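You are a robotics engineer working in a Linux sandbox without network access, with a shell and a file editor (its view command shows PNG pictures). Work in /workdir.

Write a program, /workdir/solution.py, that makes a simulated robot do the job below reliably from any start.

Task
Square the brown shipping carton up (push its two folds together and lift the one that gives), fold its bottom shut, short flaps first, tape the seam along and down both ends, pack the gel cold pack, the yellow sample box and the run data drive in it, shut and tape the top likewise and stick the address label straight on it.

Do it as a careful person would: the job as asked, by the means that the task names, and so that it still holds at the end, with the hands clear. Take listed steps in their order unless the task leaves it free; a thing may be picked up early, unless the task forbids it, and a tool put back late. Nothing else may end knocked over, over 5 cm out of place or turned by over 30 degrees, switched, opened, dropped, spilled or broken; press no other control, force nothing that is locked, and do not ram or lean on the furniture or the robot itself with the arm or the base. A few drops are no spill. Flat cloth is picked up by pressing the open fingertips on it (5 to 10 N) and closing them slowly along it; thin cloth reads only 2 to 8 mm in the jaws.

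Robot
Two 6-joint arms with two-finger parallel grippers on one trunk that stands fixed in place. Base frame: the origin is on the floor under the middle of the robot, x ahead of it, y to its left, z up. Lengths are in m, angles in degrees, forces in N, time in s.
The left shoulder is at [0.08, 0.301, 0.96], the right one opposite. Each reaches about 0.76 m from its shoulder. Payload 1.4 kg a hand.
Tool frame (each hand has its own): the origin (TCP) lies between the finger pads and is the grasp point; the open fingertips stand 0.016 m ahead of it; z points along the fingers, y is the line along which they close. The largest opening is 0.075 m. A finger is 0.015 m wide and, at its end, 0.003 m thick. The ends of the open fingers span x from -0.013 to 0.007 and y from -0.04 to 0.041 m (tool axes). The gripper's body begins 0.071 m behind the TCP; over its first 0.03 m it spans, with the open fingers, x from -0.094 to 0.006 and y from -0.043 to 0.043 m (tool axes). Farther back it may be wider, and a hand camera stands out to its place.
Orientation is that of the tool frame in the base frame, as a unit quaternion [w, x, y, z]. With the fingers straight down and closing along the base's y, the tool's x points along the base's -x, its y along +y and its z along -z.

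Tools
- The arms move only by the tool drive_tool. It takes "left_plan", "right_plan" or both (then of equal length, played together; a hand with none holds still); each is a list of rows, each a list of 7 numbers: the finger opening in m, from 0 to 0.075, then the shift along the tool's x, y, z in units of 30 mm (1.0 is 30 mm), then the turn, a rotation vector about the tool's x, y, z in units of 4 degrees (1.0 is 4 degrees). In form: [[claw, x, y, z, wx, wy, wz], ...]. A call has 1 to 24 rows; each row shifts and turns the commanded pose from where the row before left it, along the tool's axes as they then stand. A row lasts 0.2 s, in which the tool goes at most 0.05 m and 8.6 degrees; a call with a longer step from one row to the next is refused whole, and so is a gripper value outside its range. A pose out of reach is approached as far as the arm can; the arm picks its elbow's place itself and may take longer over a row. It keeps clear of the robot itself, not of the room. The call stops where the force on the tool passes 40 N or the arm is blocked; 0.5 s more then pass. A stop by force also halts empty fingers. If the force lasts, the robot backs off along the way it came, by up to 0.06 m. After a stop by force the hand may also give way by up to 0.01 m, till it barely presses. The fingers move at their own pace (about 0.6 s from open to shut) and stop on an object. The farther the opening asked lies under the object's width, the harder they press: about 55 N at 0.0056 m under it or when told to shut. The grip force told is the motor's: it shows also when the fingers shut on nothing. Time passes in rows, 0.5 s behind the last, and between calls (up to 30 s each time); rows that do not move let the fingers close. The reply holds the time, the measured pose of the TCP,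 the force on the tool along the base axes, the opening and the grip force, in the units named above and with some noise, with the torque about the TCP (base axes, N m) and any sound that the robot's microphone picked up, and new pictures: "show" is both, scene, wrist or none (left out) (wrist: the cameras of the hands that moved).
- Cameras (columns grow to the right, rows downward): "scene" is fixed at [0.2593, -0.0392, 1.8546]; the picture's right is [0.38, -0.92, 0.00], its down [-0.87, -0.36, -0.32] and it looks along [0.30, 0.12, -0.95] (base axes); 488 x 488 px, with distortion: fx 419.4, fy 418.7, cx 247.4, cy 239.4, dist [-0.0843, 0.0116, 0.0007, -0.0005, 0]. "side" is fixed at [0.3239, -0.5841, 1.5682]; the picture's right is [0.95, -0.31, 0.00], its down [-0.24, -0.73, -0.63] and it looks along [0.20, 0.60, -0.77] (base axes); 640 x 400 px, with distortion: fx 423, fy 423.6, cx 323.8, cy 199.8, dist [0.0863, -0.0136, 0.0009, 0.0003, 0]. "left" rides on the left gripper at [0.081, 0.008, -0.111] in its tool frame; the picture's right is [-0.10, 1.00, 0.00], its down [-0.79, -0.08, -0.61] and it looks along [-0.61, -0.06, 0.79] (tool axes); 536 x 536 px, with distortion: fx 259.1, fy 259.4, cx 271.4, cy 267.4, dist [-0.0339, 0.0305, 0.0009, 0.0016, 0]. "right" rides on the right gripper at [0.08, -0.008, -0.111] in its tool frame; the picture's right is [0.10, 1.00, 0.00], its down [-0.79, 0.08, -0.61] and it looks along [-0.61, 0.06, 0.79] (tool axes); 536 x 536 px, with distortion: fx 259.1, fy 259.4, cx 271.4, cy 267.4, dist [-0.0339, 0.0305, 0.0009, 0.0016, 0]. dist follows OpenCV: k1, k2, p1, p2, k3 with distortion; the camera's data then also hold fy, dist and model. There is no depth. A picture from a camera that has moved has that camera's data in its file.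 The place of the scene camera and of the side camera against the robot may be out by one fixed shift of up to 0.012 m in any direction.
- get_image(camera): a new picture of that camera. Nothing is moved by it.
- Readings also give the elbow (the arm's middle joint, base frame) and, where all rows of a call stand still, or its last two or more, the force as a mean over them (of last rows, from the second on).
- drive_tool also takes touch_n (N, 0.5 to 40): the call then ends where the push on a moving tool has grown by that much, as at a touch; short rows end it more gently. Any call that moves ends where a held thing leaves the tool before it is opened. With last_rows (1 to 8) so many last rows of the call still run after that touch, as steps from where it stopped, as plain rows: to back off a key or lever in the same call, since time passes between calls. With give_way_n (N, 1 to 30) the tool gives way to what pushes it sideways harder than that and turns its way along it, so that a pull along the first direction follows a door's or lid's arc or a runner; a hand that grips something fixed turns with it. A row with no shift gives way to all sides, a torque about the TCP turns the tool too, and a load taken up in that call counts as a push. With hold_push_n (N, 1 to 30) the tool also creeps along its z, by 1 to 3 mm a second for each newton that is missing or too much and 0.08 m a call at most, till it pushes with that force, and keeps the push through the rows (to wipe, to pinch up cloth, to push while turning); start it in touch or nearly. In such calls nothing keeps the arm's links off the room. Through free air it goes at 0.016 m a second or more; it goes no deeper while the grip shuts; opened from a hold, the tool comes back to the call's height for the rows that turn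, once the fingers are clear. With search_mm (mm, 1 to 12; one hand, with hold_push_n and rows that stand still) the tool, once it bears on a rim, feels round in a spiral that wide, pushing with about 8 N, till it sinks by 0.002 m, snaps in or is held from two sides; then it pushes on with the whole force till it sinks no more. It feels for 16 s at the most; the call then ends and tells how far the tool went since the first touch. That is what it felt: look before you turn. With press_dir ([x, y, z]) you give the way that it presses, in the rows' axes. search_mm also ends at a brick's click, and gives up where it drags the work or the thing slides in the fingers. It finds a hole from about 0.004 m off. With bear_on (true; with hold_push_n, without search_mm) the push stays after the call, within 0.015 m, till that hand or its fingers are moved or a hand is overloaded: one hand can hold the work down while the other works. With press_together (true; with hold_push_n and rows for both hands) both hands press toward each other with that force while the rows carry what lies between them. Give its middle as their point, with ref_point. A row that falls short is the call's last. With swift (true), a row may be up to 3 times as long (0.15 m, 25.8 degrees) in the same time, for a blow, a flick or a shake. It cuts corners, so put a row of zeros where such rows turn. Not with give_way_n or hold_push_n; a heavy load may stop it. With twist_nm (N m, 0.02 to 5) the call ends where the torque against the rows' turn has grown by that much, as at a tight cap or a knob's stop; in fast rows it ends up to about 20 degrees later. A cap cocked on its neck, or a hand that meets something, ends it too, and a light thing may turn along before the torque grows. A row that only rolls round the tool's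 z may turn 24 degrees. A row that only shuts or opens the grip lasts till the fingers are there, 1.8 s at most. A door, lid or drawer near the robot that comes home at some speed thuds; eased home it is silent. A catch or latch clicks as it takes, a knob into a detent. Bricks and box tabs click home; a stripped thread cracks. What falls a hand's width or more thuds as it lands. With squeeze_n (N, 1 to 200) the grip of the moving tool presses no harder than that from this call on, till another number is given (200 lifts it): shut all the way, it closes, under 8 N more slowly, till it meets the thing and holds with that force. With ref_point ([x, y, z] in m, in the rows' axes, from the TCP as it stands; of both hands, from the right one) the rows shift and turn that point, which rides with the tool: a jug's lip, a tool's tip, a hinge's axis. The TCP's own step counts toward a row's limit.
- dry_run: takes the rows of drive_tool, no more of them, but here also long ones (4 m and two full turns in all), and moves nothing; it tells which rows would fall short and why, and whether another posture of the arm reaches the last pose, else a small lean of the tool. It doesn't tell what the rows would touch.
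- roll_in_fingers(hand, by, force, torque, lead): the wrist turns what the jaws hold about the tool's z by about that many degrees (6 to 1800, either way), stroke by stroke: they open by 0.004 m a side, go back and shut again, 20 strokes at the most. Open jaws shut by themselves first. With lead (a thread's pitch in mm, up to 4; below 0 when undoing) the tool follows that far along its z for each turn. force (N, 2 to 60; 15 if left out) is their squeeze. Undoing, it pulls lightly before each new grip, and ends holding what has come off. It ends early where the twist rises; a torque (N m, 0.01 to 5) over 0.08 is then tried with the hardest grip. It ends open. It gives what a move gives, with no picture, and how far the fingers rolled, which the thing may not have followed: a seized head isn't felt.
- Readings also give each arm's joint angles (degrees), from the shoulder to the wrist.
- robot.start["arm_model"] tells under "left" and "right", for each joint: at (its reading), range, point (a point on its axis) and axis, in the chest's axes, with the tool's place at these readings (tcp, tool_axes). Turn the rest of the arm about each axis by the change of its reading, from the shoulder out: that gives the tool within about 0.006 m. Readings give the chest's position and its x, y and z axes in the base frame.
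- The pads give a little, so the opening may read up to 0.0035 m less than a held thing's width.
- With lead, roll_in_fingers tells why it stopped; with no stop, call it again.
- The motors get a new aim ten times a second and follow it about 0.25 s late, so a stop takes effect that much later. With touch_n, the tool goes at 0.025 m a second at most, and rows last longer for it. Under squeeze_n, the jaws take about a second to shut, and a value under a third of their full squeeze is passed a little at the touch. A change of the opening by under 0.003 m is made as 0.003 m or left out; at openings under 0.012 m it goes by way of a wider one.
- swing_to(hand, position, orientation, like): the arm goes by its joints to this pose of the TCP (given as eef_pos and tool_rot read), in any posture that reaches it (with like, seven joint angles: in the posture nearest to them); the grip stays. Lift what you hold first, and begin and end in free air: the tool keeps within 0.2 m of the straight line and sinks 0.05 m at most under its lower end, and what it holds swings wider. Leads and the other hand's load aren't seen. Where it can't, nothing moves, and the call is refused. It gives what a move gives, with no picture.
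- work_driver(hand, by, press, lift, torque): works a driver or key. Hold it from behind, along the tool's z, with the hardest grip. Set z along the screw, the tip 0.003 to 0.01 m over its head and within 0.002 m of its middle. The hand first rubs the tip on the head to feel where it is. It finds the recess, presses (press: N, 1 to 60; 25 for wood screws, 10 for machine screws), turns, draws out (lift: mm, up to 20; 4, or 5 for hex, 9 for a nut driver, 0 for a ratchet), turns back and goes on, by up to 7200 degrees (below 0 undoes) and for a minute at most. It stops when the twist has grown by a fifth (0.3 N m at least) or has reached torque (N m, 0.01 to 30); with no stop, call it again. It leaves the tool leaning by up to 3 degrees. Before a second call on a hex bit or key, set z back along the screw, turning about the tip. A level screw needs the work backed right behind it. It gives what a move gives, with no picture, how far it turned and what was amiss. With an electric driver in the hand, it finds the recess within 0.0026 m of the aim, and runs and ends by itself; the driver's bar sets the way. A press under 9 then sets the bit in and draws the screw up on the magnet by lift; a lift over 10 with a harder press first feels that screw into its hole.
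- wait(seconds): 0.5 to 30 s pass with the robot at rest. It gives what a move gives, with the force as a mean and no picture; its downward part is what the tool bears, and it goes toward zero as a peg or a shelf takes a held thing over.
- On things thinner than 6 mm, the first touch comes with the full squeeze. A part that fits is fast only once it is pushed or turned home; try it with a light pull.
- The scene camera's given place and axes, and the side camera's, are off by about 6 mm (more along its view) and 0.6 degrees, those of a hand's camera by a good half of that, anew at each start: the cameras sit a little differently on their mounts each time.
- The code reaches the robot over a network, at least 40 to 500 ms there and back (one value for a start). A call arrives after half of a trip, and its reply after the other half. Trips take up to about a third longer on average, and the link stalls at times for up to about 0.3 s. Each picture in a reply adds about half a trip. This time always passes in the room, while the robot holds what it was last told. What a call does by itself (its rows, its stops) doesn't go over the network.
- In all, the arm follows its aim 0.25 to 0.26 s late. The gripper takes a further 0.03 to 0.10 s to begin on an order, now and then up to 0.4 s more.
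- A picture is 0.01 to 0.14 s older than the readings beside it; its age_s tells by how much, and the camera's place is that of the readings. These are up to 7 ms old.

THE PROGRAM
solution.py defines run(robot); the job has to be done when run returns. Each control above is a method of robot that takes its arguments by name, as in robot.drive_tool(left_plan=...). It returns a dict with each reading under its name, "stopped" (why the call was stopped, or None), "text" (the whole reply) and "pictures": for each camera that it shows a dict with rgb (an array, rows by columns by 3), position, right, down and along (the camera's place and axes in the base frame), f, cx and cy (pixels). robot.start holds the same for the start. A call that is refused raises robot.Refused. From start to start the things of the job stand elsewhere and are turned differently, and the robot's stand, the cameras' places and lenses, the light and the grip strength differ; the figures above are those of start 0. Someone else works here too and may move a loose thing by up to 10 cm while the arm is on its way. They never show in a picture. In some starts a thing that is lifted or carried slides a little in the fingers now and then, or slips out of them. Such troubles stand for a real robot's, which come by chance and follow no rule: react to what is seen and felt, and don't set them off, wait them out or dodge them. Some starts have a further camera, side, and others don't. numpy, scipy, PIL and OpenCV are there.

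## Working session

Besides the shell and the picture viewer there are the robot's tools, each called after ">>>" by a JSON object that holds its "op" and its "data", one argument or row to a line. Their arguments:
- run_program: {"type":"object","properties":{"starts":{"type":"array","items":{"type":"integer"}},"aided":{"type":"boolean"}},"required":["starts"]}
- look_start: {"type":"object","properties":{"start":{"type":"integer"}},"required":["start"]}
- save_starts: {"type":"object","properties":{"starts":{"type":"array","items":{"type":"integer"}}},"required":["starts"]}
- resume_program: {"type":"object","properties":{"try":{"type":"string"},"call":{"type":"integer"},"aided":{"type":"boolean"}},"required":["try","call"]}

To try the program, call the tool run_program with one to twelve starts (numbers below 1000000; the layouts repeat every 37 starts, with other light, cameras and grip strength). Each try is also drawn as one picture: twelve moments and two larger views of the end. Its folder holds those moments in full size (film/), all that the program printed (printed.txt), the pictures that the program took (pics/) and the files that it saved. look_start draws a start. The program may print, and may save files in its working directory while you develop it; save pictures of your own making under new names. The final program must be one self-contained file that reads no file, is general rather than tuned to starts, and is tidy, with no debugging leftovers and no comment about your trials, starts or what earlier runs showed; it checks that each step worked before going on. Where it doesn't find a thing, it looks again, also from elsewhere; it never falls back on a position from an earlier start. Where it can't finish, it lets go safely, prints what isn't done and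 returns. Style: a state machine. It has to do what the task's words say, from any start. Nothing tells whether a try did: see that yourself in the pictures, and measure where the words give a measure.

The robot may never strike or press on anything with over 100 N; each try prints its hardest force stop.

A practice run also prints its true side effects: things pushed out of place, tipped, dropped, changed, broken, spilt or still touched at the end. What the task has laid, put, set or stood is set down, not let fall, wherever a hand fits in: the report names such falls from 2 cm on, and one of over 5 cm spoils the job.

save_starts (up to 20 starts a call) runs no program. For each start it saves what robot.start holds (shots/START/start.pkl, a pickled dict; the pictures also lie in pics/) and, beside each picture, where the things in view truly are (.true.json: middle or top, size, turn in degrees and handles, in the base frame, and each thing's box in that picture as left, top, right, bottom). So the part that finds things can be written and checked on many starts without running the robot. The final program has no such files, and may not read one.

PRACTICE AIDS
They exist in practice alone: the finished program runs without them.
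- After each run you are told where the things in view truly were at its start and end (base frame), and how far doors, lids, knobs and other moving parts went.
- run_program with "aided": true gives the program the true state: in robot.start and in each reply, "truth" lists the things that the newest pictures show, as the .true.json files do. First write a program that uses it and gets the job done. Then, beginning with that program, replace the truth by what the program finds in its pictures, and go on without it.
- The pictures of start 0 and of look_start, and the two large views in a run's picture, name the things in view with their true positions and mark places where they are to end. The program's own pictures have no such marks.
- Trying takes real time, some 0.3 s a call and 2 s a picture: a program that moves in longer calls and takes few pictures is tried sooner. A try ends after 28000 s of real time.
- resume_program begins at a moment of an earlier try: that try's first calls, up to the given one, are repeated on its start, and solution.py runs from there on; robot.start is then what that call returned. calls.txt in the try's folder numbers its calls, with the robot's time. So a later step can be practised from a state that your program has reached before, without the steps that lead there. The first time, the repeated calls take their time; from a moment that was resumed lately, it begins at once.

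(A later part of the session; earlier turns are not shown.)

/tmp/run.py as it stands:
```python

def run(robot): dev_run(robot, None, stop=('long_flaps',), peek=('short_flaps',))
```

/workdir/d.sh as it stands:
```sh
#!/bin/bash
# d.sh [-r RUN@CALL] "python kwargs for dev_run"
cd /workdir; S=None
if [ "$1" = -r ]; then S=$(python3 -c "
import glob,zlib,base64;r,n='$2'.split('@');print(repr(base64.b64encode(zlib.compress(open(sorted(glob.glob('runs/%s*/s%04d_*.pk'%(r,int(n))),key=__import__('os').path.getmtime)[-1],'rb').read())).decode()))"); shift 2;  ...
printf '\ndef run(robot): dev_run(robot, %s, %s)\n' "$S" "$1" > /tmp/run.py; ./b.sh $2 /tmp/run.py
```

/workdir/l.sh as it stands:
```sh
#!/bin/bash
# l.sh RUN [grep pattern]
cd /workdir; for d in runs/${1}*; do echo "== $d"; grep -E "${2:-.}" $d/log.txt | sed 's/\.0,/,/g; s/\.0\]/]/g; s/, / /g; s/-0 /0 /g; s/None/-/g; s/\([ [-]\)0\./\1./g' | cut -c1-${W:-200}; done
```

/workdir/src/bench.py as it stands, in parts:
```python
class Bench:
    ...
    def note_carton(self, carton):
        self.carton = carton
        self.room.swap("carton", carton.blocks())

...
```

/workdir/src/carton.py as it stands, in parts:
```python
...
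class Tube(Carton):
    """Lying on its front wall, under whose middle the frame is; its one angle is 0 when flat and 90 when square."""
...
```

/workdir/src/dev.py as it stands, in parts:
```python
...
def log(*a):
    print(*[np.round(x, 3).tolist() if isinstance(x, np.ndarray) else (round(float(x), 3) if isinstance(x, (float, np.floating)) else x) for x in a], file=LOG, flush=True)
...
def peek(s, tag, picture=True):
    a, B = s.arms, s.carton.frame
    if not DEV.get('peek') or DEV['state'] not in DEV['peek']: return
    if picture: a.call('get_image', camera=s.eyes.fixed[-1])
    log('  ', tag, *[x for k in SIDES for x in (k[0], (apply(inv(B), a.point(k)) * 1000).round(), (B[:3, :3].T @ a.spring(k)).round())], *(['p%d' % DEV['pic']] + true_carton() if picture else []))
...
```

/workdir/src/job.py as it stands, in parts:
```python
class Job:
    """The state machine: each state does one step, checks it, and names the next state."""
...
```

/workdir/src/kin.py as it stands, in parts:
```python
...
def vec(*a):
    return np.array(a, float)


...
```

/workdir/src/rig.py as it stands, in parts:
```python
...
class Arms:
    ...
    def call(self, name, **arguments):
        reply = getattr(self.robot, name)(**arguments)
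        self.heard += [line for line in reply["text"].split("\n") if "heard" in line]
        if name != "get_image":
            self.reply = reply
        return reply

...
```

```bash
cd /workdir && cat src/rig.py src/bench.py src/job.py src/dev.py
```

```text
class GiveUp(Exception):
    """The job can't be carried on."""


    """A step has to be begun anew."""


def read_pose(reply, side):
    w, x, y, z = reply[side + "_tool_rot"]
    return pose(reply[side + "_eef_pos"], Rotation.from_quat([x, y, z, w]).as_matrix())


def other_side(side):
    return SIDES[side == "left"]


def both(make):
    return {side: make(side) for side in SIDES}


def paces(A, B, step, turn):
    """In how many steps of at most this length and turn one pose is reached from the other."""
    D = inv(A) @ B
    return max(1, math.ceil(max(np.linalg.norm(D[:3, 3]) / step, angle_of(D[:3, :3]) / turn) - 1e-6))


class Arms:
    """Moves both arms through poses in the base frame, allowing for their softness and friction."""

    def __init__(self, robot, room):
        self.robot, self.room, self.reply = robot, room, robot.start
        self.told, self.sent = both(self.joints), both(lambda side: read_pose(self.reply, side))
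        self.claw = both(lambda side: 0.075)
        self.tip = both(lambda side: TIP)
        self.weight = both(lambda side: (0.0, TIP))
        self.lead = both(lambda side: np.zeros(6))
        self.trim = both(lambda side: np.zeros(6))
        self.unsure = set()
        self.heard = []

    def at(self, side):
        return fk(side, self.joints(side))

    def aimed(self, side):
        return fk(side, self.told[side])

    def force(self, side):
        return np.array(self.reply[side + "_wrist_force"], float)

    def width(self, side):
        return self.reply[side + "_grip_width"]

    def joints(self, side):
        return np.delete(self.reply[side + "_joint angles"], 2)

    def balls(self, side):
        return self.room.balls(side, self.joints(side), self.width(side))

    def point(self, side, T=None):
        """Where the working point of a hand is: the fingers' ends or the tip of what it holds."""
        return apply(self.at(side) if T is None else T, self.tip[side])

    def carry(self, side, balls=(), weight=0.0, middle=TIP, tip=TIP):
        """Note what a hand holds, in its tool frame."""
        self.room.load[side] = np.reshape(balls, (-1, 4))
        self.weight[side], self.tip[side] = (weight, middle), tip

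    def call(self, name, **arguments):
        reply = getattr(self.robot, name)(**arguments)
        self.heard += [line for line in reply["text"].split("\n") if "heard" in line]
        if name != "get_image":
            self.reply = reply
        return reply

    def past_friction(self, side, q):
        """A command, led on by the dead band of each joint in the way that the joint turns."""
        band = STICTION * (1 + 0.12 * self.weight[side][0])
        self.lead[side] = np.clip(self.lead[side] + 2 * (q - self.told[side]), -band, band)
        self.told[side] = q
        return fk(side, np.clip(q + self.lead[side], Q_LOW + vec(0, 0, 24, 0, 0, 0), Q_HIGH), AS_READ)

    def row(self, side, T):
        step, self.sent[side] = inv(self.sent[side]) @ T, T
        return [float(v) for v in (self.claw[side], *(step[:3, 3] / 0.03), *(np.degrees(rotvec(step[:3, :3])) / 4))]

    def play(self, paths, **options):
        """One row for each set of joint angles. False if the arms were stopped or fell short."""
        rows = {side: [] for side in paths}
        for i in range(max(len(path) for path in paths.values())):
            legs = {side: (self.sent[side], self.past_friction(side, path[min(i, len(path) - 1)]))
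                    for side, path in paths.items()}
            count = max(paces(a, b, 0.0495, 8.5) for a, b in legs.values())
            for side, (a, b) in legs.items():
                rows[side] += [self.row(side, blend(a, b, (k + 1) / count)) for k in range(count)]
        for first in range(0, max(map(len, rows.values())), 24):
            reply = self.call("drive_tool", **{side + "_plan": rows[side][first:first + 24] for side in rows}, **options)
            if reply["stopped"] or "out of reach" in reply["text"]:
                for side in paths:
                    self.told[side], self.sent[side] = self.joints(side), read_pose(reply, side)
                self.unsure.update(SIDES)
                return False
        return True

    def braced(self, side, q, force=(0, 0, 0)):
        """What to tell the soft joints so that they stand at q with their load, the working point pushing with a force."""
        (weight, middle), T = self.weight[side], fk(side, q)
        loads = [(np.asarray(force, float), self.point(side, T)), (weight * UP, apply(T, middle))]
        wrench = sum(np.r_[f, np.cross(p - T[:3, 3], f)] for f, p in loads)
        return q + self.trim[side] + np.degrees(jacobian(side, q).T @ wrench / STIFFNESS)

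    def command(self, side, T, force=(0, 0, 0)):
        return fk(side, self.braced(side, ik(side, T)[0], force))

    def move(self, targets, step=0.02, turn=6.0, **options):
        """Straight through a pose or a list of poses for each hand, keeping pace; a pose may come with a force."""
        stages = {side: [self.command(side, *(t if isinstance(t, tuple) else (t,))) for t in (T if isinstance(T, list) else [T])]
                  for side, T in targets.items()}
        paths = {side: [self.aimed(side)] for side in stages}
        for i in range(max(len(poses) for poses in stages.values())):
            legs = {side: (paths[side][-1], poses[min(i, len(poses) - 1)]) for side, poses in stages.items()}
            count = max(paces(a, b, step, turn) for a, b in legs.values())
            for side, (a, b) in legs.items():
                paths[side] += [blend(a, b, (k + 1) / count) for k in range(count)]
        return self.play({side: ik_rows(side, np.array(path[1:]))[0] for side, path in paths.items()}, **options)

    def left_over(self, targets):
        return {side: self.point(side, T) - self.point(side) for side, T in targets.items()}

    def settle(self, targets, within=0.003, tries=2):
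        """In free air, bring the hands to these poses as the readings have them."""
        self.move(targets)
        for _ in range(tries):
            astray = {side: targets[side] for side, v in self.left_over(targets).items() if np.linalg.norm(v) > within}
            if not astray:
                break
            for side, T in astray.items():
                self.trim[side] += 0.8 * np.clip(ik(side, T)[0] - self.joints(side), -3, 3)
            self.move(astray)

    def spring(self, side):
        """The force with which the working point bears on things, judged by how far the joints lag."""
        q = self.joints(side)
        free = self.braced(side, q)
        give = np.array([self.braced(side, q, f) - free for f in np.eye(3)]) / STICTION
        return np.linalg.solve(give @ give.T + 0.005 * np.eye(3), give @ ((self.told[side] - free) / STICTION))

    def softness(self, side, way):
        """How far the working point yields along a way for each newton."""
        q = self.joints(side)
        return np.radians(self.braced(side, q, way) - self.braced(side, q)) ** 2 @ STIFFNESS

    def push(self, targets, ways, least, most, step=0.012):
        """Toward a pose for each hand, its push along a way kept between two forces. Gives the way left to go."""
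        stages = {}
        for side, T in targets.items():
            way = unit(ways[side])
            push, soft = np.clip(self.spring(side) @ way, least, most), self.softness(side, way)
            ahead = self.left_over(targets)[side] @ way
            stages[side] = moved(T, way * (np.clip(ahead, (least - push) * soft, (most - push) * soft) - ahead)), push * way
        self.move(stages, step)
        return {side: v @ unit(ways[side]) for side, v in self.left_over(targets).items()}

    def follow(self, targets, most):
        """To a pose for each hand, keeping up the force that it meets, to a limit. Gives the longest way left."""
        forces = {side: self.spring(side) for side in targets}
        self.move({side: (targets[side], f * min(1, most / (np.linalg.norm(f) + 1e-9))) for side, f in forces.items()}, 0.012)
        return max(np.linalg.norm(v) for v in self.left_over(targets).values())

    def relax(self, *sides):
        self.move({side: self.at(side) for side in sides}, 0.012)

    def hold(self, seconds):
        self.call("wait", seconds=max(0.5, seconds))

    def grip(self, side, opening, **options):
        self.claw[side] = opening
        return self.play({side: [self.told[side]]}, **options)

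    def anchor(self, side):
        """After a stop the commanded pose is known only roughly: set it afresh, in free air."""
        q = np.clip(ik(side, self.sent[side], AS_READ)[0], Q_LOW + 1, Q_HIGH - 1)
        T = fk(side, q, AS_READ)
        x, y, z, w = Rotation.from_matrix(T[:3, :3]).as_quat()
        try:
            self.call("swing_to", hand=side, position=T[:3, 3].tolist(), orientation=[w, x, y, z],
                      like=np.insert(q, 2, 0).tolist())
        except self.robot.Refused:
            return
        self.sent[side] = T
        self.unsure.discard(side)

    def route(self, side, goal, speed):
        start = np.clip(self.joints(side), Q_LOW, Q_HIGH)
        opening = max(self.claw[side], self.width(side))
        nodes = self.room.route(side, start, ik(side, goal)[0], opening, self.balls(other_side(side)))
        if nodes is None:
            return None
        Q = np.vstack([np.linspace(a, b, int(np.abs(b - a).max() / 0.5) + 2) for a, b in zip(nodes, nodes[1:])])
        T = arm_points(side, Q)[4]
        turns = np.degrees(np.linalg.norm(rotvec(T[1:, :3, :3] @ T[:-1, :3, :3].transpose(0, 2, 1)), axis=1))
        effort = np.maximum.reduce([np.linalg.norm(np.diff(T[:, :3, 3], axis=0), axis=1) / 0.042, turns / 7.2,
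                                    np.abs(np.diff(Q, axis=0)).max(1) / 10])
        gone = np.r_[0, np.cumsum(effort * (1 + 0.1 * self.weight[side][0]) / speed + 1e-9)]
        strides = np.minimum(1, 0.3 * np.arange(math.ceil(gone[-1] + 1.2), 0, -1))
        marks = gone[-1] * np.cumsum(strides) / strides.sum()
        return np.column_stack([np.interp(marks, gone, Q[:, j]) for j in range(6)])

    def go(self, targets, speed=1.0):
        """Through free air to a pose for each hand, round whatever is in the way."""
        targets, stops = dict(targets), 0
        while targets:
            routes = {side: self.route(side, T, speed) for side, T in targets.items()}
            routes = {side: Q for side, Q in routes.items() if Q is not None}
            if not routes:
                raise GiveUp("there is no free way for the %s arm" % " or ".join(targets))
            if len(routes) == 2:
                count = max(len(Q) for Q in routes.values())
                left, right = (routes[side][np.minimum(np.arange(count), len(routes[side]) - 1)] for side in SIDES)
                moving = self.room.balls("right", right, self.claw["right"])
                if self.room.clearance("left", left, self.claw["left"], moving, skip=("",)).min() < 0.02 or stops:
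                    del routes[SIDES[stops - 1]]
            for side in routes:
                self.trim[side] = np.zeros(6)
            arrived = self.play({side: [self.braced(side, q) for q in Q] for side, Q in routes.items()})
            if not arrived and any(paces(self.at(side), targets[side], 0.02, 6) > 1 for side in routes):
                stops, speed = stops + 1, speed * 0.6
                if stops == 3:
                    raise Again("an arm was stopped on its way")
                continue
            for side in routes:
                del targets[side]
                if side in self.unsure:
                    self.anchor(side)


class Bench:
    """The arms, the cameras and what is known of the things on the table."""

    def __init__(self, robot):
        FAULTS.update(both(lambda side: np.zeros(12)))
        self.room = Room()
        self.arms = Arms(robot, self.room)
        self.eyes = Eyes(self.arms)
        self.places, self.carton, self.brink, self.doubted = {}, None, None, False
        self.room.put("table", pose((0.7, 0, TABLE - 0.05)), (1.1, 2, 0.1))
        self.room.put("unseen low", pose((0.7, 0, TABLE)), (1, 2, 0.2))
        self.room.put("unseen far", pose((1.1, 0, TABLE)), (1, 2, 0.56))

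    def note(self, name, F):
        self.places[name] = F
        self.room.swap(name, [(F @ pose(middle), size) for middle, size in BULK[name]])

    def note_carton(self, carton):
        self.carton = carton
        self.room.swap("carton", carton.blocks())

    def floor_room(self, spots, footprint, overhang, skip=()):
        """For each spot, how far the points of a footprint keep from other things and from hanging too far over."""
        points = footprint @ spins(2, spots[:, 2]).transpose(0, 2, 1) + frames(spots)[:, None, :3, 3]
        inside = apply(inv(self.brink), points)[..., 0] + overhang
        return np.minimum(self.room.distance(points, ("table", "carton") + skip), inside).min(1)

    def stand_aside(self, *sides):
        self.arms.go({side: pose((0.2, 0.52 * SIGN[side], 1.02), aim(60 * SIGN[side], 10)) for side in sides})

    def look_at(self, point, sides, distance, swerve=0.0, dip=60.0):
        targets, balls = {}, both(self.arms.balls)
        for side in sides:
            other = balls[other_side(side)] if targets or len(sides) == 1 else None
            targets[side] = self.eyes.lookout(side, point, distance, -swerve * SIGN[side], dip, other)
            balls[side] = self.room.posed(side, targets[side], 0.075)
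        self.arms.go(targets)
        return self.eyes.look(*sides)

    def calibrate(self):
        """Find the flat carton and measure the arms and cameras against it."""
        for swerve in (10, 30, -10):
            views = self.look_at(vec(0.45, 0.05, TABLE), SIDES, 0.45, swerve)
            self.stand_aside(*SIDES)
            before = self.eyes.overview()
            sightings = (find(some, THINGS["flat carton"], vec(0.45, 0.1, 0), vec(0.25, 0.3, 70))
                         for some in (before, views[:1], views[1:]))
            carton = next((F for F in sightings if F is not None), None)
            if carton is None:
                continue
            for side in SIDES:
                views += self.eyes.tour(side, apply(carton, (0, -0.085, 0.01)), 6)
                self.stand_aside(side)
            after = self.eyes.overview()
            again = find(after, THINGS["flat carton"], spot(carton), vec(0.12, 0.12, 30))
            log('carton', spot(carton), again is not None and spot(again)) #D
            if (again is None or np.abs(again - carton)[:2, 3].max() < 0.006) and self.eyes.calibrate(views + after, carton):
                self.note_carton(find_carton(views + after, Tube(spot(carton), (2,)))[0])
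                return views + after
        raise GiveUp("the flat carton wasn't seen well enough")

    def survey(self):
        views = self.calibrate()
        self.brink, fixed = find_brink(views), views[-len(self.eyes.fixed):]
        log('brink', spot(self.brink), *find_brink.last) #D
        areas = [(["leaflet"], SIDES, vec(0.7, 0.1, 0), vec(0.2, 0.3, 35)),
                 (list(SIZES), ["left"], vec(0.45, 0.5, 0), vec(0.3, 0.3, 90)),
                 (["tape gun", "address label"], ["right"], vec(0.42, -0.36, 0), vec(0.27, 0.3, 50))]
        for names, sides, centre, span in areas:
            for swerve, dip in ((10, 70), (35, 60), (-25, 60)):
                near = self.look_at(vec(*centre[:2], TABLE), sides, 0.48, swerve, dip)
                for name in names:
                    F = find(fixed + near, THINGS[name], centre, span)
                    self.told(name, F) #D
                    if F is not None:
                        self.note(name, F)
                names = [name for name in names if name not in self.places]
                if not names:
                    break
            else:
                raise GiveUp("the %s wasn't found" % names[0])
        self.note("tool board", self.places["address label"])
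        self.note("goods board", self.places["yellow sample box"])
        self.room.drop("unseen")

    def sight(self, name, side):
        """Look at a thing from near by, with the hand that is to take it; farther round if it isn't there."""
        centre = spot(self.places[name])
        for swerve, dip, distance, span in ((0, 75, 0.3, (0.02, 0.02, 15)), (0, 75, 0.45, (0.13, 0.13, 180)),
                                            (35, 60, 0.48, (0.2, 0.2, 180)), (-35, 60, 0.48, (0.2, 0.2, 180))):
            views = self.look_at(self.places[name][:3, 3], [side], distance, swerve, dip) + self.eyes.overview()
            F = find(views, THINGS[name], centre, vec(*span))
            self.told(name, F) #D
            if F is not None:
                self.note(name, F)
                return F
        raise GiveUp("the %s wasn't found again" % name)

    def see_carton(self, *guesses):
        """Look at the carton with all cameras and note which of the guesses it is, and where."""
        guesses, views = guesses or [self.carton], []
        for swerve, dip in ((25, 45), (0, 60), (45, 35)):
            free = [side for side in SIDES if not len(self.room.load[side])]
            views += self.look_at(guesses[0].polygons().mean((0, 1)), free, 0.47, swerve, dip) + self.eyes.overview()
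            for span in (None, vec(0.13, 0.13, 50)):
                carton, share = max((find_carton(views, guess, span) for guess in guesses), key=lambda found: found[1])
                self.told_carton(carton, share) #D
                if share > (0.65 if span is None else 0.5):
                    self.note_carton(carton)
                    return carton
        raise GiveUp("the carton wasn't recognised")

    def approach(self, targets, name="carton"):
        """Go to poses close to a thing, and make sure that it is still there. A doubt is raised only once in a row."""
        self.arms.go(targets)
        marks, F = (card_marks(self.carton), on_table(self.carton.spot)) if name == "carton" else (THINGS[name].marks, self.places[name])
        views = self.eyes.overview(*targets)
        here, best = (search(views, marks, spot(F), span, (0.02, 15))[1] for span in (np.zeros(3), vec(0.11, 0.11, 30)))
        log('glance', name, 'p%d' % DEV['pic'], here, best) #D
        self.doubted = best > 1.1 * here and not self.doubted
        if self.doubted:
            raise Again("the %s has been moved" % name)


class Job:
    """The state machine: each state does one step, checks it, and names the next state."""

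    def __init__(self, robot):
        self.bench = bench = Bench(robot)
        self.arms, self.mover, self.folder, self.gun = bench.arms, Mover(bench), Folder(bench), Gun(bench)
        self.squarer, self.taper = Squarer(bench), Taper(bench, self.gun)
        self.visits = Counter()

    def survey(self):
        self.bench.survey()
        return "square"

    def square(self):
        angle = self.bench.carton.angles[0]
        if angle < 30:
            self.squarer.make_room()
            self.squarer.open(min(1.3, 0.9 + 0.1 * self.visits["square"]))
        elif angle < 84:
            self.squarer.bend()
        else:
            return "stand_up"
        return "square"

    def stand_up(self):
        lean = 0.086 * vec(0, -cos(self.bench.carton.angles[0]), sin(self.bench.carton.angles[0]))
        grips = both(lambda side: (vec(-0.03, SIGN[side] * END, 0.002) + lean, vec(0, SIGN[side], 0)))
        self.mover.swing(grips, 0.12, Inverted.HEIGHT + 0.03 - 0.088, Inverted, lambda box: self.folder.plan(box, SHORT)[0])
        standing = self.bench.carton
        return "short_flaps" if isinstance(self.bench.see_carton(standing, Tube(standing.spot, (90,))), Inverted) else "square"

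    def short_flaps(self):
        box = self.bench.carton
        self.mover.bring(lambda x: self.folder.plan(box._replace(spot=x), SHORT)[0], range(-10, 41, 5))
        reached = self.folder.fold(SHORT, 158 if box.LEGS else 122)
        self.bench.see_carton()
        return "long_flaps" if reached > 112 else "short_flaps"

    def long_flaps(self):
        box = self.bench.carton
        self.mover.bring(lambda x: min(self.taper.plan(box._replace(spot=x))[0], self.folder.plan(box._replace(spot=x), LONG)[0]),
                         range(42, 82, 3), self.taper.limits)
        reached = self.folder.fold(LONG, 90)
        self.bench.see_carton()
        return "turn_gun" if reached > 70 else "short_flaps"

    def turn_gun(self):
        if self.gun.park is None:
            self.gun.find_park()
        if self.gun.ratings(self.bench.places["tape gun"][None], REVERSED).max() < 0:
            self.gun.take(NATURAL)
            self.gun.lay(self.gun.park)
        return "take_gun"

    def take_gun(self):
        self.gun.take(REVERSED)
        return "tape"

    def tape(self):
        self.taper.tape()
        return "park_gun"

    def park_gun(self):
        self.gun.lay(self.gun.park)
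        return "turn_over" if self.bench.see_carton().LEGS else "done"

    def turn_over(self):
        box, grips = self.bench.carton, both(lambda side: on_wall(SHORT[side], -0.033, -SIGN[side] * 0.007))
        land = Upright.HEIGHT - Inverted.HEIGHT + 2 * 0.033
        self.mover.bring(lambda x: self.mover.plan(grips, x, 0.08, land, box._replace(spot=x))[0], range(10, 46, 5))
        self.mover.swing(grips, 0.08, land, Upright, lambda box: self.folder.plan(box, SHORT)[0])
        self.bench.see_carton()
        return "done"

    def step(self, state):
        self.visits[state] += 1
        if self.visits[state] > 8:
            raise GiveUp("the step %s didn't succeed" % state)
        try:
            return getattr(self, state)()
        except Again as reason:
            log('!! again', str(reason)) #D
            if self.bench.carton is not None:
                self.bench.see_carton()
            return state


import pickle, time, base64, zlib, traceback
from PIL import Image
LOG = open('log.txt', 'w'); DEV = dict(n=0, pic=0, T={}, fresh={})
def log(*a):
    print(*[np.round(x, 3).tolist() if isinstance(x, np.ndarray) else (round(float(x), 3) if isinstance(x, (float, np.floating)) else x) for x in a], file=LOG, flush=True)
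_call = Arms.call
def call(s, name, **a):
    try: r = _call(s, name, **a)
    except s.robot.Refused as e: log('  >>refused', name, str(e)[:150]); raise
    DEV['n'] += 1
    for t in r.get('truth', []): k = t['name'].replace('brown shipping carton ', ''); DEV['T'][k] = t; DEV['fresh'][k] = DEV['n']
    extra = [l for l in r['text'].split('\n') if not l.startswith(('time', 'left_', 'right_', 'chest', 'stops so')) and 'allow a turn' not in l and l != 'heard: rip']
    if extra and name != 'get_image': log('  >>#%d' % DEV['n'], [e[:200] for e in extra])
    for c, p in (r.get('pictures') or {}).items():
        DEV['pic'] += 1; f = 'p%03d_%s' % (DEV['pic'], c); Image.fromarray(p['rgb']).save(f + '.png', compress_level=1)
        pickle.dump(dict({k: v for k, v in p.items() if k != 'rgb'}, r={k: v for k, v in s.reply.items() if k not in ('pictures', 'arm_model')}, T=DEV['T'], fresh=DEV['fresh'], n=DEV['n'], state=DEV.get('state'), faults=FAULTS, mount=DEV['job'].bench.eyes.mount, load=s.room.load), open(f + '.pkl', 'wb'))
    return r
Arms.call = call
def true_spot(n):
    T = DEV['T']; k = {'flat carton': 'brown shipping carton', 'tape gun': 'blue tape gun', 'leaflet': 'carton leaflet'}.get(n, n)
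    if k not in T or DEV['fresh'][k] < DEV['n'] - 4: return None
    t = T[k]
    if n == 'tape gun': return vec(*t['handles'][0][:2], heading(np.array(t['centre']) - t['handles'][0]) - 10.5)
    x = vec(*t['centre'][:2], t['yaw'] + (0 if n in SIZES else 90))
    return spot(on_table(x) @ pose((-0.091, 0, 0))) if n == 'leaflet' else x
def told(s, n, F):
    x, score, doubt, share = find.last; t = true_spot(n); e = None if t is None else vec(*(x - t)[:2] * 1000, wrap(x[2] - t[2], 180)).round()
    log('!! find' if F is None or (e is not None and np.abs(e).max() > 7) else 'find', n, 'p%d' % DEV['pic'], x, 'err', e, round(float(score), 2), round(float(share), 2), F is not None)
Bench.told = told

def true_carton():
    """(description, frame of the wall centre with x toward the top flaps)"""
    T = DEV['T']; f = lambda n: round(T[n]['now']) if n in T and DEV['fresh'][n] > DEV['n'] - 5 else None
    if 'back wall' not in T: return []
    c = T['brown shipping carton']; i = T.get('inside'); o = ['wall', f('back wall') and 180 - f('back wall')]
    if c['centre'][2] < 0.76: o = ['front', vec(*c['centre'][:2], wrap(c['yaw'] + 90, 180))] + o
    elif i: o = ['in', vec(*i['top'], wrap(i['yaw'] + 90 - 30, 180) + 30), 'tilt', c.get('tilt')] + o
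    for e in ('bottom', 'top'):
        a = [f('%s %s flap' % (n, e)) for n in ('left', 'right', 'front', 'back')]
        if any(a): o += [e[0], a]
    return o
def told_carton(s, c, share): log('SEE', 'p%d' % DEV['pic'], type(c).__name__, c.spot, np.round(c.angles), round(float(share), 2), '|', *true_carton())
def peek(s, tag, picture=True):
    a, B = s.arms, s.carton.frame
    if not DEV.get('peek') or DEV['state'] not in DEV['peek']: return
    if picture: a.call('get_image', camera=s.eyes.fixed[-1])
    log('  ', tag, *[x for k in SIDES for x in (k[0], (apply(inv(B), a.point(k)) * 1000).round(), (B[:3, :3].T @ a.spring(k)).round())], *(['p%d' % DEV['pic']] + true_carton() if picture else []))
Bench.told_carton, Bench.peek = told_carton, peek
def parts(job): return dict(job=job, bench=job.bench, arms=job.arms, room=job.bench.room, eyes=job.bench.eyes, **{k: v for k, v in vars(job).items() if k in ('gun', 'packer', 'labeller', 'taper')})
def plain(v): return not (hasattr(v, '__dict__') and not isinstance(v, (dict, tuple)))
def snapshot(job):
    d = {n: {k: (('@', type(v).__name__, tuple(v)) if isinstance(v, Carton) else v) for k, v in vars(o).items() if plain(v) and k not in ('reply', 'robot')} for n, o in parts(job).items()}
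    return pickle.dumps((d, FAULTS, {k: v for k, v in DEV.items() if k in ('n', 'pic', 'T', 'fresh', 'state')}))
def restore(job, data):
    d, faults, dev = pickle.loads(data); FAULTS.update(faults); DEV.update(dev)
    for n, o in parts(job).items():
        for k, v in d.get(n, {}).items(): setattr(o, k, globals()[v[1]](*v[2]) if isinstance(v, tuple) and len(v) == 3 and isinstance(v[0], str) else v)
    return dev['state']
def dev_run(robot, saved=None, stop=(), peek=(), first=None):
    DEV['job'] = job = Job(robot); state = 'survey'; t0 = time.time()
    if saved: state = restore(job, zlib.decompress(base64.b64decode(saved)))
    state = first or state; DEV['peek'] = peek
    try:
        while state != 'done':
            DEV['state'] = state; open('s%04d_%s.pk' % (DEV['n'], state), 'wb').write(snapshot(job))
            log('STATE', state, '#%d' % DEV['n'], 'sim', round(job.arms.reply['time']), 'real', round(time.time() - t0), 'cpu', round(time.process_time()))
            if state in stop: break
            state = job.step(state)
    except Exception: log('!! END', traceback.format_exc()[-500:])
    log('END', state, '#%d' % DEV['n'], 'real', round(time.time() - t0))
```

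```bash
cd /workdir && cat src/carton.py src/touch.py
```

```text
FLAP, TOP, END = 0.085, 0.0525, 0.124
SHORT, LONG = {"left": 1, "right": 3}, {"left": 0, "right": 2}


def hinge(k):
    """Frame of an upper flap's crease (x outward, z up): k counts the walls round, the even ones being long."""
    return pose((0, 0, 0), rz(90 * k)) @ pose((0.122, 0, 0.047) if k % 2 else (0.087, 0, 0.0505))


def on_wall(k, height, along=0.0):
    """A point on the outside of a wall of the standing carton, and the wall's normal."""
    H = hinge(k)
    return apply(H, (0.002, along, height - H[2, 3])), H[:3, 0]


def on_flap(k, angle, radius):
    F = hinge(k) @ pose((0, 0, 0), ry(-angle))
    return apply(F, (0.002, 0, radius)), F[:3, 0]


class Carton(namedtuple("Carton", "spot angles")):
    """The carton in one of its shapes: where it is (x, y, heading) and the angles of its creases."""

    HEIGHT = 0.0

    @property
    def frame(self):
        return moved(on_table(self.spot), self.HEIGHT * UP)

    def blocks(self, frame=None):
        frame = self.frame if frame is None else frame
        return [(frame @ T, size) for T, size in self.sheets()]

    def polygons(self, inset=0.0):
        corners = np.array([(1, -1, -1), (1, 1, -1), (1, 1, 1), (1, -1, 1)])
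        return np.array([apply(T, corners * (np.array(size) / 2 - inset)) for T, size in self.blocks()])

    def touch(self, point, normal, turn=np.eye(3)):
        return Touch(apply(self.frame, point), self.frame[:3, :3] @ normal, self.blocks(), turn)


class Tube(Carton):
    """Lying on its front wall, under whose middle the frame is; its one angle is 0 when flat and 90 when square."""

    def sheets(self):
        lean = 0.172 * vec(0, -cos(self.angles[0]), sin(self.angles[0]))
        ring = vec(0, 0, 0.002) + np.outer((-1, 1, 1, -1), (0, 0.121, 0)) + np.outer((0, 0, 1, 1), lean)
        return [(pose((a + b) / 2, axes(b - a, np.cross(b - a, (1, 0, 0)))), (0.004, 0.27, np.linalg.norm(b - a)))
                for a, b in zip(ring, np.roll(ring, -1, 0))]


class Upright(Carton):
    """Standing on its shut bottom. The frame is amid the walls, y along the seam; the angles are the upper flaps'."""

    HEIGHT, LEGS = 0.0525, 0.0

    def sheets(self):
        sheets = []
        for k, angle in enumerate(self.angles):
            width, height = 0.176 if k % 2 else 0.246, 0.101 + self.LEGS
            sheets.append((hinge(k) @ pose((0, 0, -height / 2)), (0.004, width, height)))
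            sheets.append((hinge(k) @ pose(ry(-angle) @ UP * FLAP / 2, ry(-angle)), (0.004, width - 0.01, FLAP)))
        return sheets


class Inverted(Upright):
    """Standing bottom up on its open top flaps."""

    HEIGHT, LEGS = 0.1355, FLAP


def card_marks(carton):
    return [("card", around(carton._replace(spot=np.zeros(3)).polygons(0.008), 3) - TABLE * UP)]


def find_carton(views, guess, span=None):
    """A guess at the carton fitted to the pictures, and the share of its outline that they bear out."""
    def shaped(x):
        return guess._replace(spot=x[:3], angles=x[3:])

    def scene(x):
        polygons = shaped(x).polygons()
        return [(view, view.T, "card", polygons) for view in views]

    start = guess.spot if span is None else search(views, card_marks(guess), guess.spot, span, (0.025, 12))[0]
    x, _, share = fit_edges(scene, np.r_[start, guess.angles], [0.02, 0.02, 8] + [8] * len(guess.angles), (28, 16, 9, 5, 4))
    return shaped(x), share


TIP_CORNERS = np.array([(x, y, 0.016) for x in (-0.009, 0.006) for y in (-0.003, 0.003)])
ATTITUDES = np.array([aim(yaw, pitch) @ rz(roll) for pitch in range(0, 101, 10)
                      for yaw in np.arange(-180, 180, 12 / max(sin(pitch), 1 / 30)) for roll in range(0, 360, 20)])


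def poses(points, R):
    T = np.tile(np.eye(4), (len(R), 1, 1))
    T[:, :3, :3], T[:, :3, 3] = R, points
    return T


def touching(R, point, normal):
    """Tool poses, one for each orientation, that have the foremost corner of the shut fingers on a surface."""
    corners = TIP_CORNERS @ R.transpose(0, 2, 1)
    depth = -corners @ normal
    weight = np.exp((depth - depth.max(1, keepdims=True)) / 0.001)
    return poses(point - (corners * weight[..., None]).sum(1) / weight.sum(1, keepdims=True), R)


class Touch:
    """A place for the fingertips on a surface, with the carton's blocks then and how the hand has turned by then."""

    def __init__(self, point, normal, blocks=None, turn=np.eye(3)):
        self.point, self.normal, self.blocks, self.turn = point, unit(normal), blocks, turn

    def off(self, gap):
        return Touch(self.point + gap * self.normal, self.normal, self.blocks, self.turn)

    def poses(self, R):
        return touching(self.turn @ R, self.point, self.normal)

    def pose(self, R):
        return self.poses(R[None])[0]

    def pressed(self, R, push, lift=0.0):
        return self.pose(R), lift * UP - push * self.normal


def rate(room, side, stacks, opening, blocks=None, others=None, touch=("carton",), skip=()):
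    """For each candidate, how well the arm takes all of its poses: 1 with ample reach and room, below 0 not at all."""
    kept = room.blocks
    solved = [ik_rows(side, T) for T in stacks]
    value = np.min([margin for _, margin in solved], 0) / 15
    for i, (Q, _) in enumerate(solved):
        alive = value > min(0.0, value.max() - 0.3)
        if blocks and blocks[i]:
            room.swap("carton", blocks[i])
        gap = room.clearance(side, Q[alive], opening, others[i] if others else None, skip, touch)
        value[alive] = np.minimum(value[alive], gap / 0.02)
        value[~alive] -= 1
    room.blocks = kept
    return np.minimum(value, 1)


def anyhow(x, y, z):
    return z > -0.1


def to_the_last(x, y, z):
    """Square enough to the last touch for the surface to turn on a good way."""
    return (z > -0.1) & (z[-1] > 0.5)


def end_on(x, y, z):
    """The soft ends of the fingers bear: they take card along, but creep under a lasting load."""
    return (z > 0.7) & (np.abs(y) < 0.2)


def cornered(x, y, z):
    """A hard corner of a finger bears: it has less friction, but doesn't creep."""
    return (np.abs(y) > 0.9 * z) & (np.abs(y) < 1.38 * z) & (np.abs(x) > 0.2)


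def candidates(room, side, touches, now, manner, others=None):
    """The orientations in which the shut fingers best follow these touches, best first, with ratings and likings."""
    facing = np.array([-t.normal @ t.turn @ ATTITUDES for t in touches])
    usable = manner(*facing.transpose(2, 0, 1)).all(0)
    R, square = ATTITUDES[usable], facing[:, usable, 2].min(0)
    value = rate(room, side, [t.poses(R) for t in touches], 0.0, [t.blocks for t in touches], others, ("carton", "table"))
    liking = 0.6 * np.minimum(square, 0.7) + 0.05 * np.einsum("nij,ij->n", R, now)
    order = np.argsort(-value - liking)
    kept = np.r_[order[:16], order[16:80:4], order[80:272:12]]
    return R[kept], value[kept], liking[kept]


def attitudes(arms, touches, manner=anyhow):
    """An orientation for each hand, with the two arms clear of each other, and their rating."""
    R, value, liking = zip(*(candidates(arms.room, side, touches[side], arms.at(side)[:3, :3], manner) for side in SIDES))
    value = np.minimum.outer(*value)
    for pair in zip(*(touches[side] for side in SIDES)):
        (a, a_radii), (b, b_radii) = (shy(arms.room.balls(side, ik_rows(side, touch.poses(some))[0], 0.0))
                                      for side, touch, some in zip(SIDES, pair, R))
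        gaps = apart((np.repeat(a, len(b), 0), a_radii), (np.tile(b, (len(a), 1, 1)), b_radii))
        value = np.minimum(value, gaps.reshape(value.shape) / 0.02)
    i, j = np.unravel_index(np.argmax(1.5 * value + np.add.outer(*liking)), value.shape)
    return {"left": R[0][i], "right": R[1][j]}, value[i, j]


def best_spot(spots, limits, costs, rating, patience=45):
    """The spot whose rating less its cost is highest, and that rating. Ratings take time; each is capped by its limit."""
    bounds, rated = np.minimum(limits, 0.8), {}
    for _ in range(patience):
        i = np.argmax(bounds - costs)
        if i in rated:
            break
        value = rating(spots[i])
        rated[i] = min(value, limits[i])
        bounds = np.minimum(bounds, max(value, -1) + np.linalg.norm((spots - spots[i]) / (0.04, 0.03, 10), axis=1))
    i = max(rated, key=lambda i: min(rated[i], 0.8) - costs[i])
    return spots[i], rated[i]


def grid(*ranges):
    return np.stack(np.meshgrid(*ranges), -1).reshape(-1, len(ranges)).astype(float)
```

```bash
cd /workdir && ls runs | tail -12; W=190 ./l.sh 058_start1 | sed -n '1,200p' | grep -v "^find\|^rating" | head -70
```

```text
051_start10
052_start3
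053_start3
054_start3
055_start3
056_start3
057_start3
058_start1
058_start2
058_start4
058_start7
058_start9
== runs/058_start1
STATE survey #0 sim 0 real 0 cpu 0
  >>#28 ["right hand out of reach approached as far as the arm can: row 11 (row 11: the arm would meet the robot's body; short by .003 m and 2.0 degrees)"]
carton [.465 .146 5.841] [.465 .146 5.851]
calibration .925 [.465 .14 6.306] [.018 0 -.004 .096 -.808 .135 .001 .441 .23 3.979 -.272 -1.276] [-.004 0 -.002 -.347 .494 -.135 -.006 -.653 -.283 .039 .353 3.67]
brink [.276 0 6] .232 .07
STATE square #46 sim 95 real 133 cpu 5
flat to [.464 .142 6.184] [.41 .14 20] .922
glance carton p26 .907 .912
SEE p30 Tube [.404 .14 20.987] [4] .54 | front [.407 .14 21] wall 2
SEE p30 Tube [.404 .14 20.989] [4] .55 | front [.407 .14 21] wall 2
glance carton p34 .856 .873
  >>#76 ['stopped in row 14 (left hand): the force on the tool passed its limit at 46 N (the readings are from after the stop); the commanded pose is now the measured one']
  >>#77 ['stopped in row 8 (left hand): the force on the tool passed its limit at 49 N (the readings are from after the stop); the commanded pose is now the measured one']
SEE p38 Tube [.414 .154 21.033] [16] .25 | front [.455 .04 24] wall 13
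SEE p38 Tube [.452 .044 24.056] [16] .56 | front [.455 .04 24] wall 13
STATE square #87 sim 167 real 273 cpu 8
flat to [.452 .044 24.056] [.41 .14 20] .922
glance carton p42 .874 .904
SEE p46 Tube [.401 .146 21.499] [4] .54 | front [.403 .146 21] wall 2 b [0 1 0 0]
SEE p46 Tube [.401 .145 21.501] [4] .55 | front [.403 .146 21] wall 2 b [0 1 0 0]
glance carton p50 .866 .881
SEE p54 Tube [.421 .136 17.801] [4] .53 | front [.423 .136 18] wall 2 b [0 1 0 0]
SEE p54 Tube [.421 .137 17.794] [4] .53 | front [.423 .136 18] wall 2 b [0 1 0 0]
glance carton p58 .866 .881
  >>#130 ['stopped in row 14 (left hand): the force on the tool passed its limit at 73 N (the readings are from after the stop); the commanded pose is now the measured one']
  >>#131 ['stopped in row 7 (left hand): the force on the tool passed its limit at 60 N (the readings are from after the stop); the commanded pose is now the measured one']
SEE p62 Tube [.426 .158 17.871] [17] .27 | front [.461 .04 21] wall 16
SEE p62 Tube [.46 .041 20.408] [18] .56 | front [.461 .04 21] wall 16
STATE square #140 sim 252 real 436 cpu 10
flat to [.46 .041 20.408] [.41 .14 20] .922
glance carton p66 .872 .907
SEE p70 Tube [.399 .148 21.201] [4] .54 | front [.402 .148 21] wall 2 b [0 1 0 0]
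SEE p70 Tube [.399 .148 21.193] [4] .56 | front [.402 .148 21] wall 2 b [0 1 0 0]
glance carton p74 .858 .888
SEE p78 Tube [.419 .137 18.655] [4] .53 | front [.421 .137 19] wall 2 b [0 1 0 0]
SEE p78 Tube [.419 .137 18.618] [4] .51 | front [.421 .137 19] wall 2 b [0 1 0 0]
glance carton p82 .864 .882
  >>#176 ['stopped in row 6 (right hand): the arm was blocked (hand on something outside); the commanded pose is now the measured one']
  >>#177 ['stopped in row 19 (right hand): the arm was blocked (hand on something outside); the commanded pose is now the measured one']
SEE p86 Tube [.472 -.008 17.267] [28] .64 | front [.474 -.009 18] wall 26
SEE p86 Tube [.472 -.008 17.424] [28] .66 | front [.474 -.009 18] wall 26
STATE square #194 sim 346 real 635 cpu 13
flat to [.472 -.008 17.424] [.41 .14 20] .922
glance carton p90 .749 .859
!! again the carton has been moved
SEE p94 Tube [.475 .021 22.289] [24] .61 | front [.476 .02 23] wall 22 b [0 0 1 0]
SEE p94 Tube [.475 .021 22.304] [24] .62 | front [.476 .02 23] wall 22 b [0 0 1 0]
STATE square #204 sim 357 real 664 cpu 14
flat to [.475 .021 22.304] [.41 .14 20] .922
!! END ~~~~~^^
  File "solution.py" line 1716 in square
    self.squarer.make_room()
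    ~~~~~~~~~~~~~~~~~~~~~~^^
  File "solution.py" line 1376 in make_room
    self.drag(Tube(goal (2,)))
    ~~~~~~~~~^^^^^^^^^^^^^^^^^^
  File "solution.py" line 1383 in drag
    needs(value "move the flat carton")
    ~~~~~^^^^^^^^^^^^^^^^^^^^^^^^^^^^^^^
  File "solution.py" line 1258 in needs
    raise GiveUp("the arms can't reach to " + what)
<run_path>.GiveUp: the arms can't reach to move the flat carton
END square #204 real 665
```

```bash
cd /workdir && W=190 ./l.sh 058_start7 | grep -v "^find\|^rating" | sed -n '1,32p'; W=190 ./l.sh 055 | grep -A14 "(9 0)" | head -20;  W=190 ./l.sh 056 | grep -A14 "(9 0)" | head -20
```

```text
== runs/058_start7
STATE survey #0 sim 0 real 0 cpu 0
carton [.471 .113 -16.926] [.472 .113 -16.987]
calibration .91 [.468 .106 -16.97] [-.014 .001 0 .328 .194 .482 -.002 .203 -.916 -2.777 -1.047 1.022] [.003 0 -.001 -.063 -.38 .078 .001 .161 .475 -.019 1.076 2.691]
brink [.22 0 -3] .22 .082
STATE square #47 sim 107 real 151 cpu 5
flat to [.468 .108 -17.102] [.5 .14 -16] .789
glance carton p26 .828 .84
SEE p30 Tube [.502 .138 -16.915] [4] .82 | front [.499 .137 -17] wall 2
glance carton p34 .805 .823
SEE p38 Tube [.45 -.012 -17.973] [52] .91 | front [.448 -.009 -18] wall 51
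STATE square #85 sim 169 real 288 cpu 7
glance carton p42 .842 .855
SEE p46 Tube [.459 .004 -13.933] [90] .9 | front [.456 .004 -14] wall 90
STATE square #104 sim 212 real 368 cpu 9
STATE stand_up #104 sim 212 real 368 cpu 9
station [.46 0 -10] 1.0
glance carton p50 .845 .886
SEE p54 Inverted [.426 .001 -9.788] [0 1 2 1] .81 | in [.424 .006 .921 -9] tilt 90 wall 88 t [0 0 1 -]
STATE short_flaps #123 sim 254 real 440 cpu 10
station [.43 0 -10] 1.193
glance carton p58 .877 .896
   12 l [3 118 107] [0 -3 -1] r [-6 -118 104] [1 4 -3]
   24 l [5 110 101] [0 -5 -2] r [-6 -104 99] [1 6 -4]
   35 l [3 95 92] [0 -5 -3] r [-4 -90 93] [0 5 -4]
   46 l [2 86 84] [0 -4 -4] r [-4 -82 85] [1 5 -5]
   57 l [1 79 75] [-1 -3 -4] r [-4 -75 76] [1 4 -6]
   68 l [1 75 70] [1 -4 -5] r [-4 -71 65] [1 2 -6]
   80 l [1 71 58] [0 -3 -5] r [-4 -69 55] [1 1 -6]
   91 l [1 71 49] [0 -1 -4] r [-2 -70 45] [1 0 -6]
   102 l [2 71 42] [0 -1 -4] r [-2 -71 36] [1 -1 -6]
   113 l [2 73 35] [1 -1 -5] r [-3 -75 26] [0 -2 -4]
   (9 0) l [-3 129 0] [1 -9 -9] r [-1 -279 0] [1 7 -2]
   (18 .003) l [-5 126 -0] [1 -17 -8] r [-1 -275 4] [0 15 0]
   (25 .006) l [-4 123 1] [1 -23 -8] r [0 -272 8] [0 22 0]
   (25 .014) l [-5 123 -0] [1 -22 -8] r [0 -271 18] [0 22 1]
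   (22 .024) l [-5 125 -0] [1 -20 -8] r [2 -271 32] [0 20 -0]
   (18 .04) l [-3 127 1] [1 -17 -8] r [3 -268 48] [0 16 0]
   (13 .06) l [-3 129 0] [1 -12 -8] r [4 -261 72] [0 11 0]
   (9 .09) l [-3 130 1] [1 -9 -8] r [2 -244 101] [0 6 -1]
   (5 .12) l [-3 132 1] [1 -6 -8] r [3 -230 125] [0 4 -1]
   (55 70 85 100) l [3 -2 2] [0 -4 -0] r [-1 -226 157] [0 1 0] p35 front [.493 .083 -2] wall 95
   (110 122) l [7 -23 3] [0 -8 -3] r [5 -204 138] [0 4 -1] p36 in [.455 .08 .851 -1] tilt 10 wall 114
SEE p40 Tube [.492 .046 -1.32] [46] .93 | front [.492 .05 -2] wall 46
STATE square #86 sim 157 real 118 cpu 2
rating square the carton .717
glance carton p44 .883 .913
```

```bash
cd /workdir && ls runs/058_start1 | head -20; ls runs/058_start1/film | head -20; sed -n 66,84p runs/058_start1/calls.txt | cut -c1-260; for s in 2 4 9; do W=190 ./l.sh 058_start$s "SEE|>>|flat to" | head -14; done
```

```text
calls.txt
film
film.png
log.txt
p001_left.pkl
p001_left.png
p002_right.pkl
p002_right.png
p003_scene.pkl
p003_scene.png
p004_side.pkl
p004_side.png
p005_left.pkl
p005_left.png
p006_left.pkl
p006_left.png
p007_left.pkl
p007_left.png
p008_left.pkl
p008_left.png
00_0s.png
01_21s.png
02_65s.png
03_90s.png
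04_114s.png
05_138s.png
06_184s.png
07_209s.png
08_250s.png
09_276s.png
10_348s.png
11_359s.png
66 128.2 s drive_tool
67 130.4 s drive_tool
68 132.4 s drive_tool
69 134.3 s drive_tool
70 135.3 s drive_tool
71 136.6 s drive_tool
72 138.0 s drive_tool
73 139.4 s drive_tool
74 141.2 s drive_tool
75 142.7 s drive_tool
76 146.2 s drive_tool
77 148.6 s drive_tool
78 153.7 s drive_tool
79 157.4 s drive_tool
80 163.0 s drive_tool
81 164.9 s drive_tool
82 165.9 s swing_to
83 167.0 s swing_to
84 167.2 s get_image
== runs/058_start2
flat to [.495 .124 -1.756] [.45 .15 8] .563
SEE p30 Tube [.453 .149 8.917] [3] .86 | front [.453 .147 9] wall 2
  >>#72 ['stopped in row 14 (left hand): the force on the tool passed its limit at 54 N (the readings are from after the stop); the commanded pose is now the measured one']
  >>#73 ['stopped in row 9 (left hand): the force on the tool passed its limit at 40 N (the readings are from after the stop); the commanded pose is now the measured one']
SEE p38 Tube [.475 .06 10.797] [28] .83 | front [.476 .061 10] wall 26
flat to [.475 .06 10.797] [.45 .15 8] .563
SEE p46 Tube [.485 .106 11.529] [21] .84 | front [.486 .106 11] wall 20
flat to [.485 .106 11.529] [.45 .15 8] .563
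== runs/058_start4
  >>#28 ["right hand out of reach approached as far as the arm can: row 7 (row 7: the arm would meet the robot's body; short by .006 m and 1.0 degrees)"]
flat to [.412 .069 35.286] [.4 .09 24] .855
SEE p30 Tube [.403 .092 24.527] [3] .84 | front [.404 .09 25] wall 2
  >>#75 ['stopped in row 13 (left hand): the force on the tool passed its limit at 49 N (the readings are from after the stop); the commanded pose is now the measured one']
  >>#76 ['stopped in row 8 (left hand): the force on the tool passed its limit at 49 N (the readings are from after the stop); the commanded pose is now the measured one']
SEE p38 Tube [.44 0 19.051] [15] .82 | front [.441 -.001 19] wall 14
flat to [.44 0 19.051] [.43 .08 20] .83
SEE p46 Tube [.427 .088 20.152] [3] .89 | front [.428 .086 20] wall 2
  >>#116 ['stopped in row 14 (left hand): the force on the tool passed its limit at 48 N (the readings are from after the stop); the commanded pose is now the measured one']
  >>#117 ['stopped in row 9 (left hand): the force on the tool passed its limit at 50 N (the readings are from after the stop); the commanded pose is now the measured one']
SEE p54 Tube [.455 .001 16.03] [16] .83 | front [.457 -.001 16] wall 14 b [0 1 0 0]
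flat to [.455 .001 16.03] [.45 .08 16] .808
SEE p62 Tube [.448 .09 15.966] [4] .9 | front [.449 .089 16] wall 2
== runs/058_start9
flat to [.453 -.013 -1.379] [.45 0 8] .375
SEE p30 Tube [.444 -.003 8.528] [3] .86 | front [.441 -.002 9] wall 2
  >>#75 ['stopped in row 15 (left hand): the force on the tool passed its limit at 40 N (the readings are from after the stop); the commanded pose is now the measured one']
  >>#76 ['stopped in row 8 (left hand): the force on the tool passed its limit at 42 N (the readings are from after the stop); the commanded pose is now the measured one']
SEE p38 Tube [.479 -.121 8.181] [32] .49 | front [.475 -.11 7] wall 24 b [0 1 0 0] t [0 - 1 -]
SEE p38 Tube [.479 -.121 8.1] [28] .53 | front [.475 -.11 7] wall 24 b [0 1 0 0] t [0 - 1 -]
flat to [.479 -.121 8.1] [.45 0 8] .375
```

```bash
cd /workdir && ls runs/058_start4/*.pk; cat b.sh; cat > /tmp/t1.py <<'EOF'
def test(s):
    a = s.arms
    s.bench.note_carton(Tube(vec(.403, .092, 24.527), (3,)))
    DEV['peek'] = ('test',)
    log({k: v for k, v in a.reply.items() if k.startswith(('left', 'right'))})
    for c in list(s.bench.eyes.fixed) + ['left', 'right']: a.call('get_image', camera=c)
    s.bench.peek('now')
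    return 'done'
Job.test = test
EOF
./d.sh -r 058_start4@46 "first='test'" /tmp/t1.py
```

```text
runs/058_start4/s0000_survey.pk
runs/058_start4/s0046_square.pk
runs/058_start4/s0086_square.pk
runs/058_start4/s0127_square.pk
runs/058_start4/s0163_square.pk
runs/058_start4/s0188_square.pk
runs/058_start4/s0213_square.pk
runs/058_start4/s0274_square.pk
runs/058_start4/s0299_square.pk
runs/058_start4/s0359_square.pk
#!/bin/sh
# b.sh [extra files]: dev build with logging
cd /workdir/src; cat $(cat order) dev.py > ../solution.py; cd ..; [ $# -gt 0 ] && cat "$@" >> solution.py; python3 -m py_compile solution.py
```

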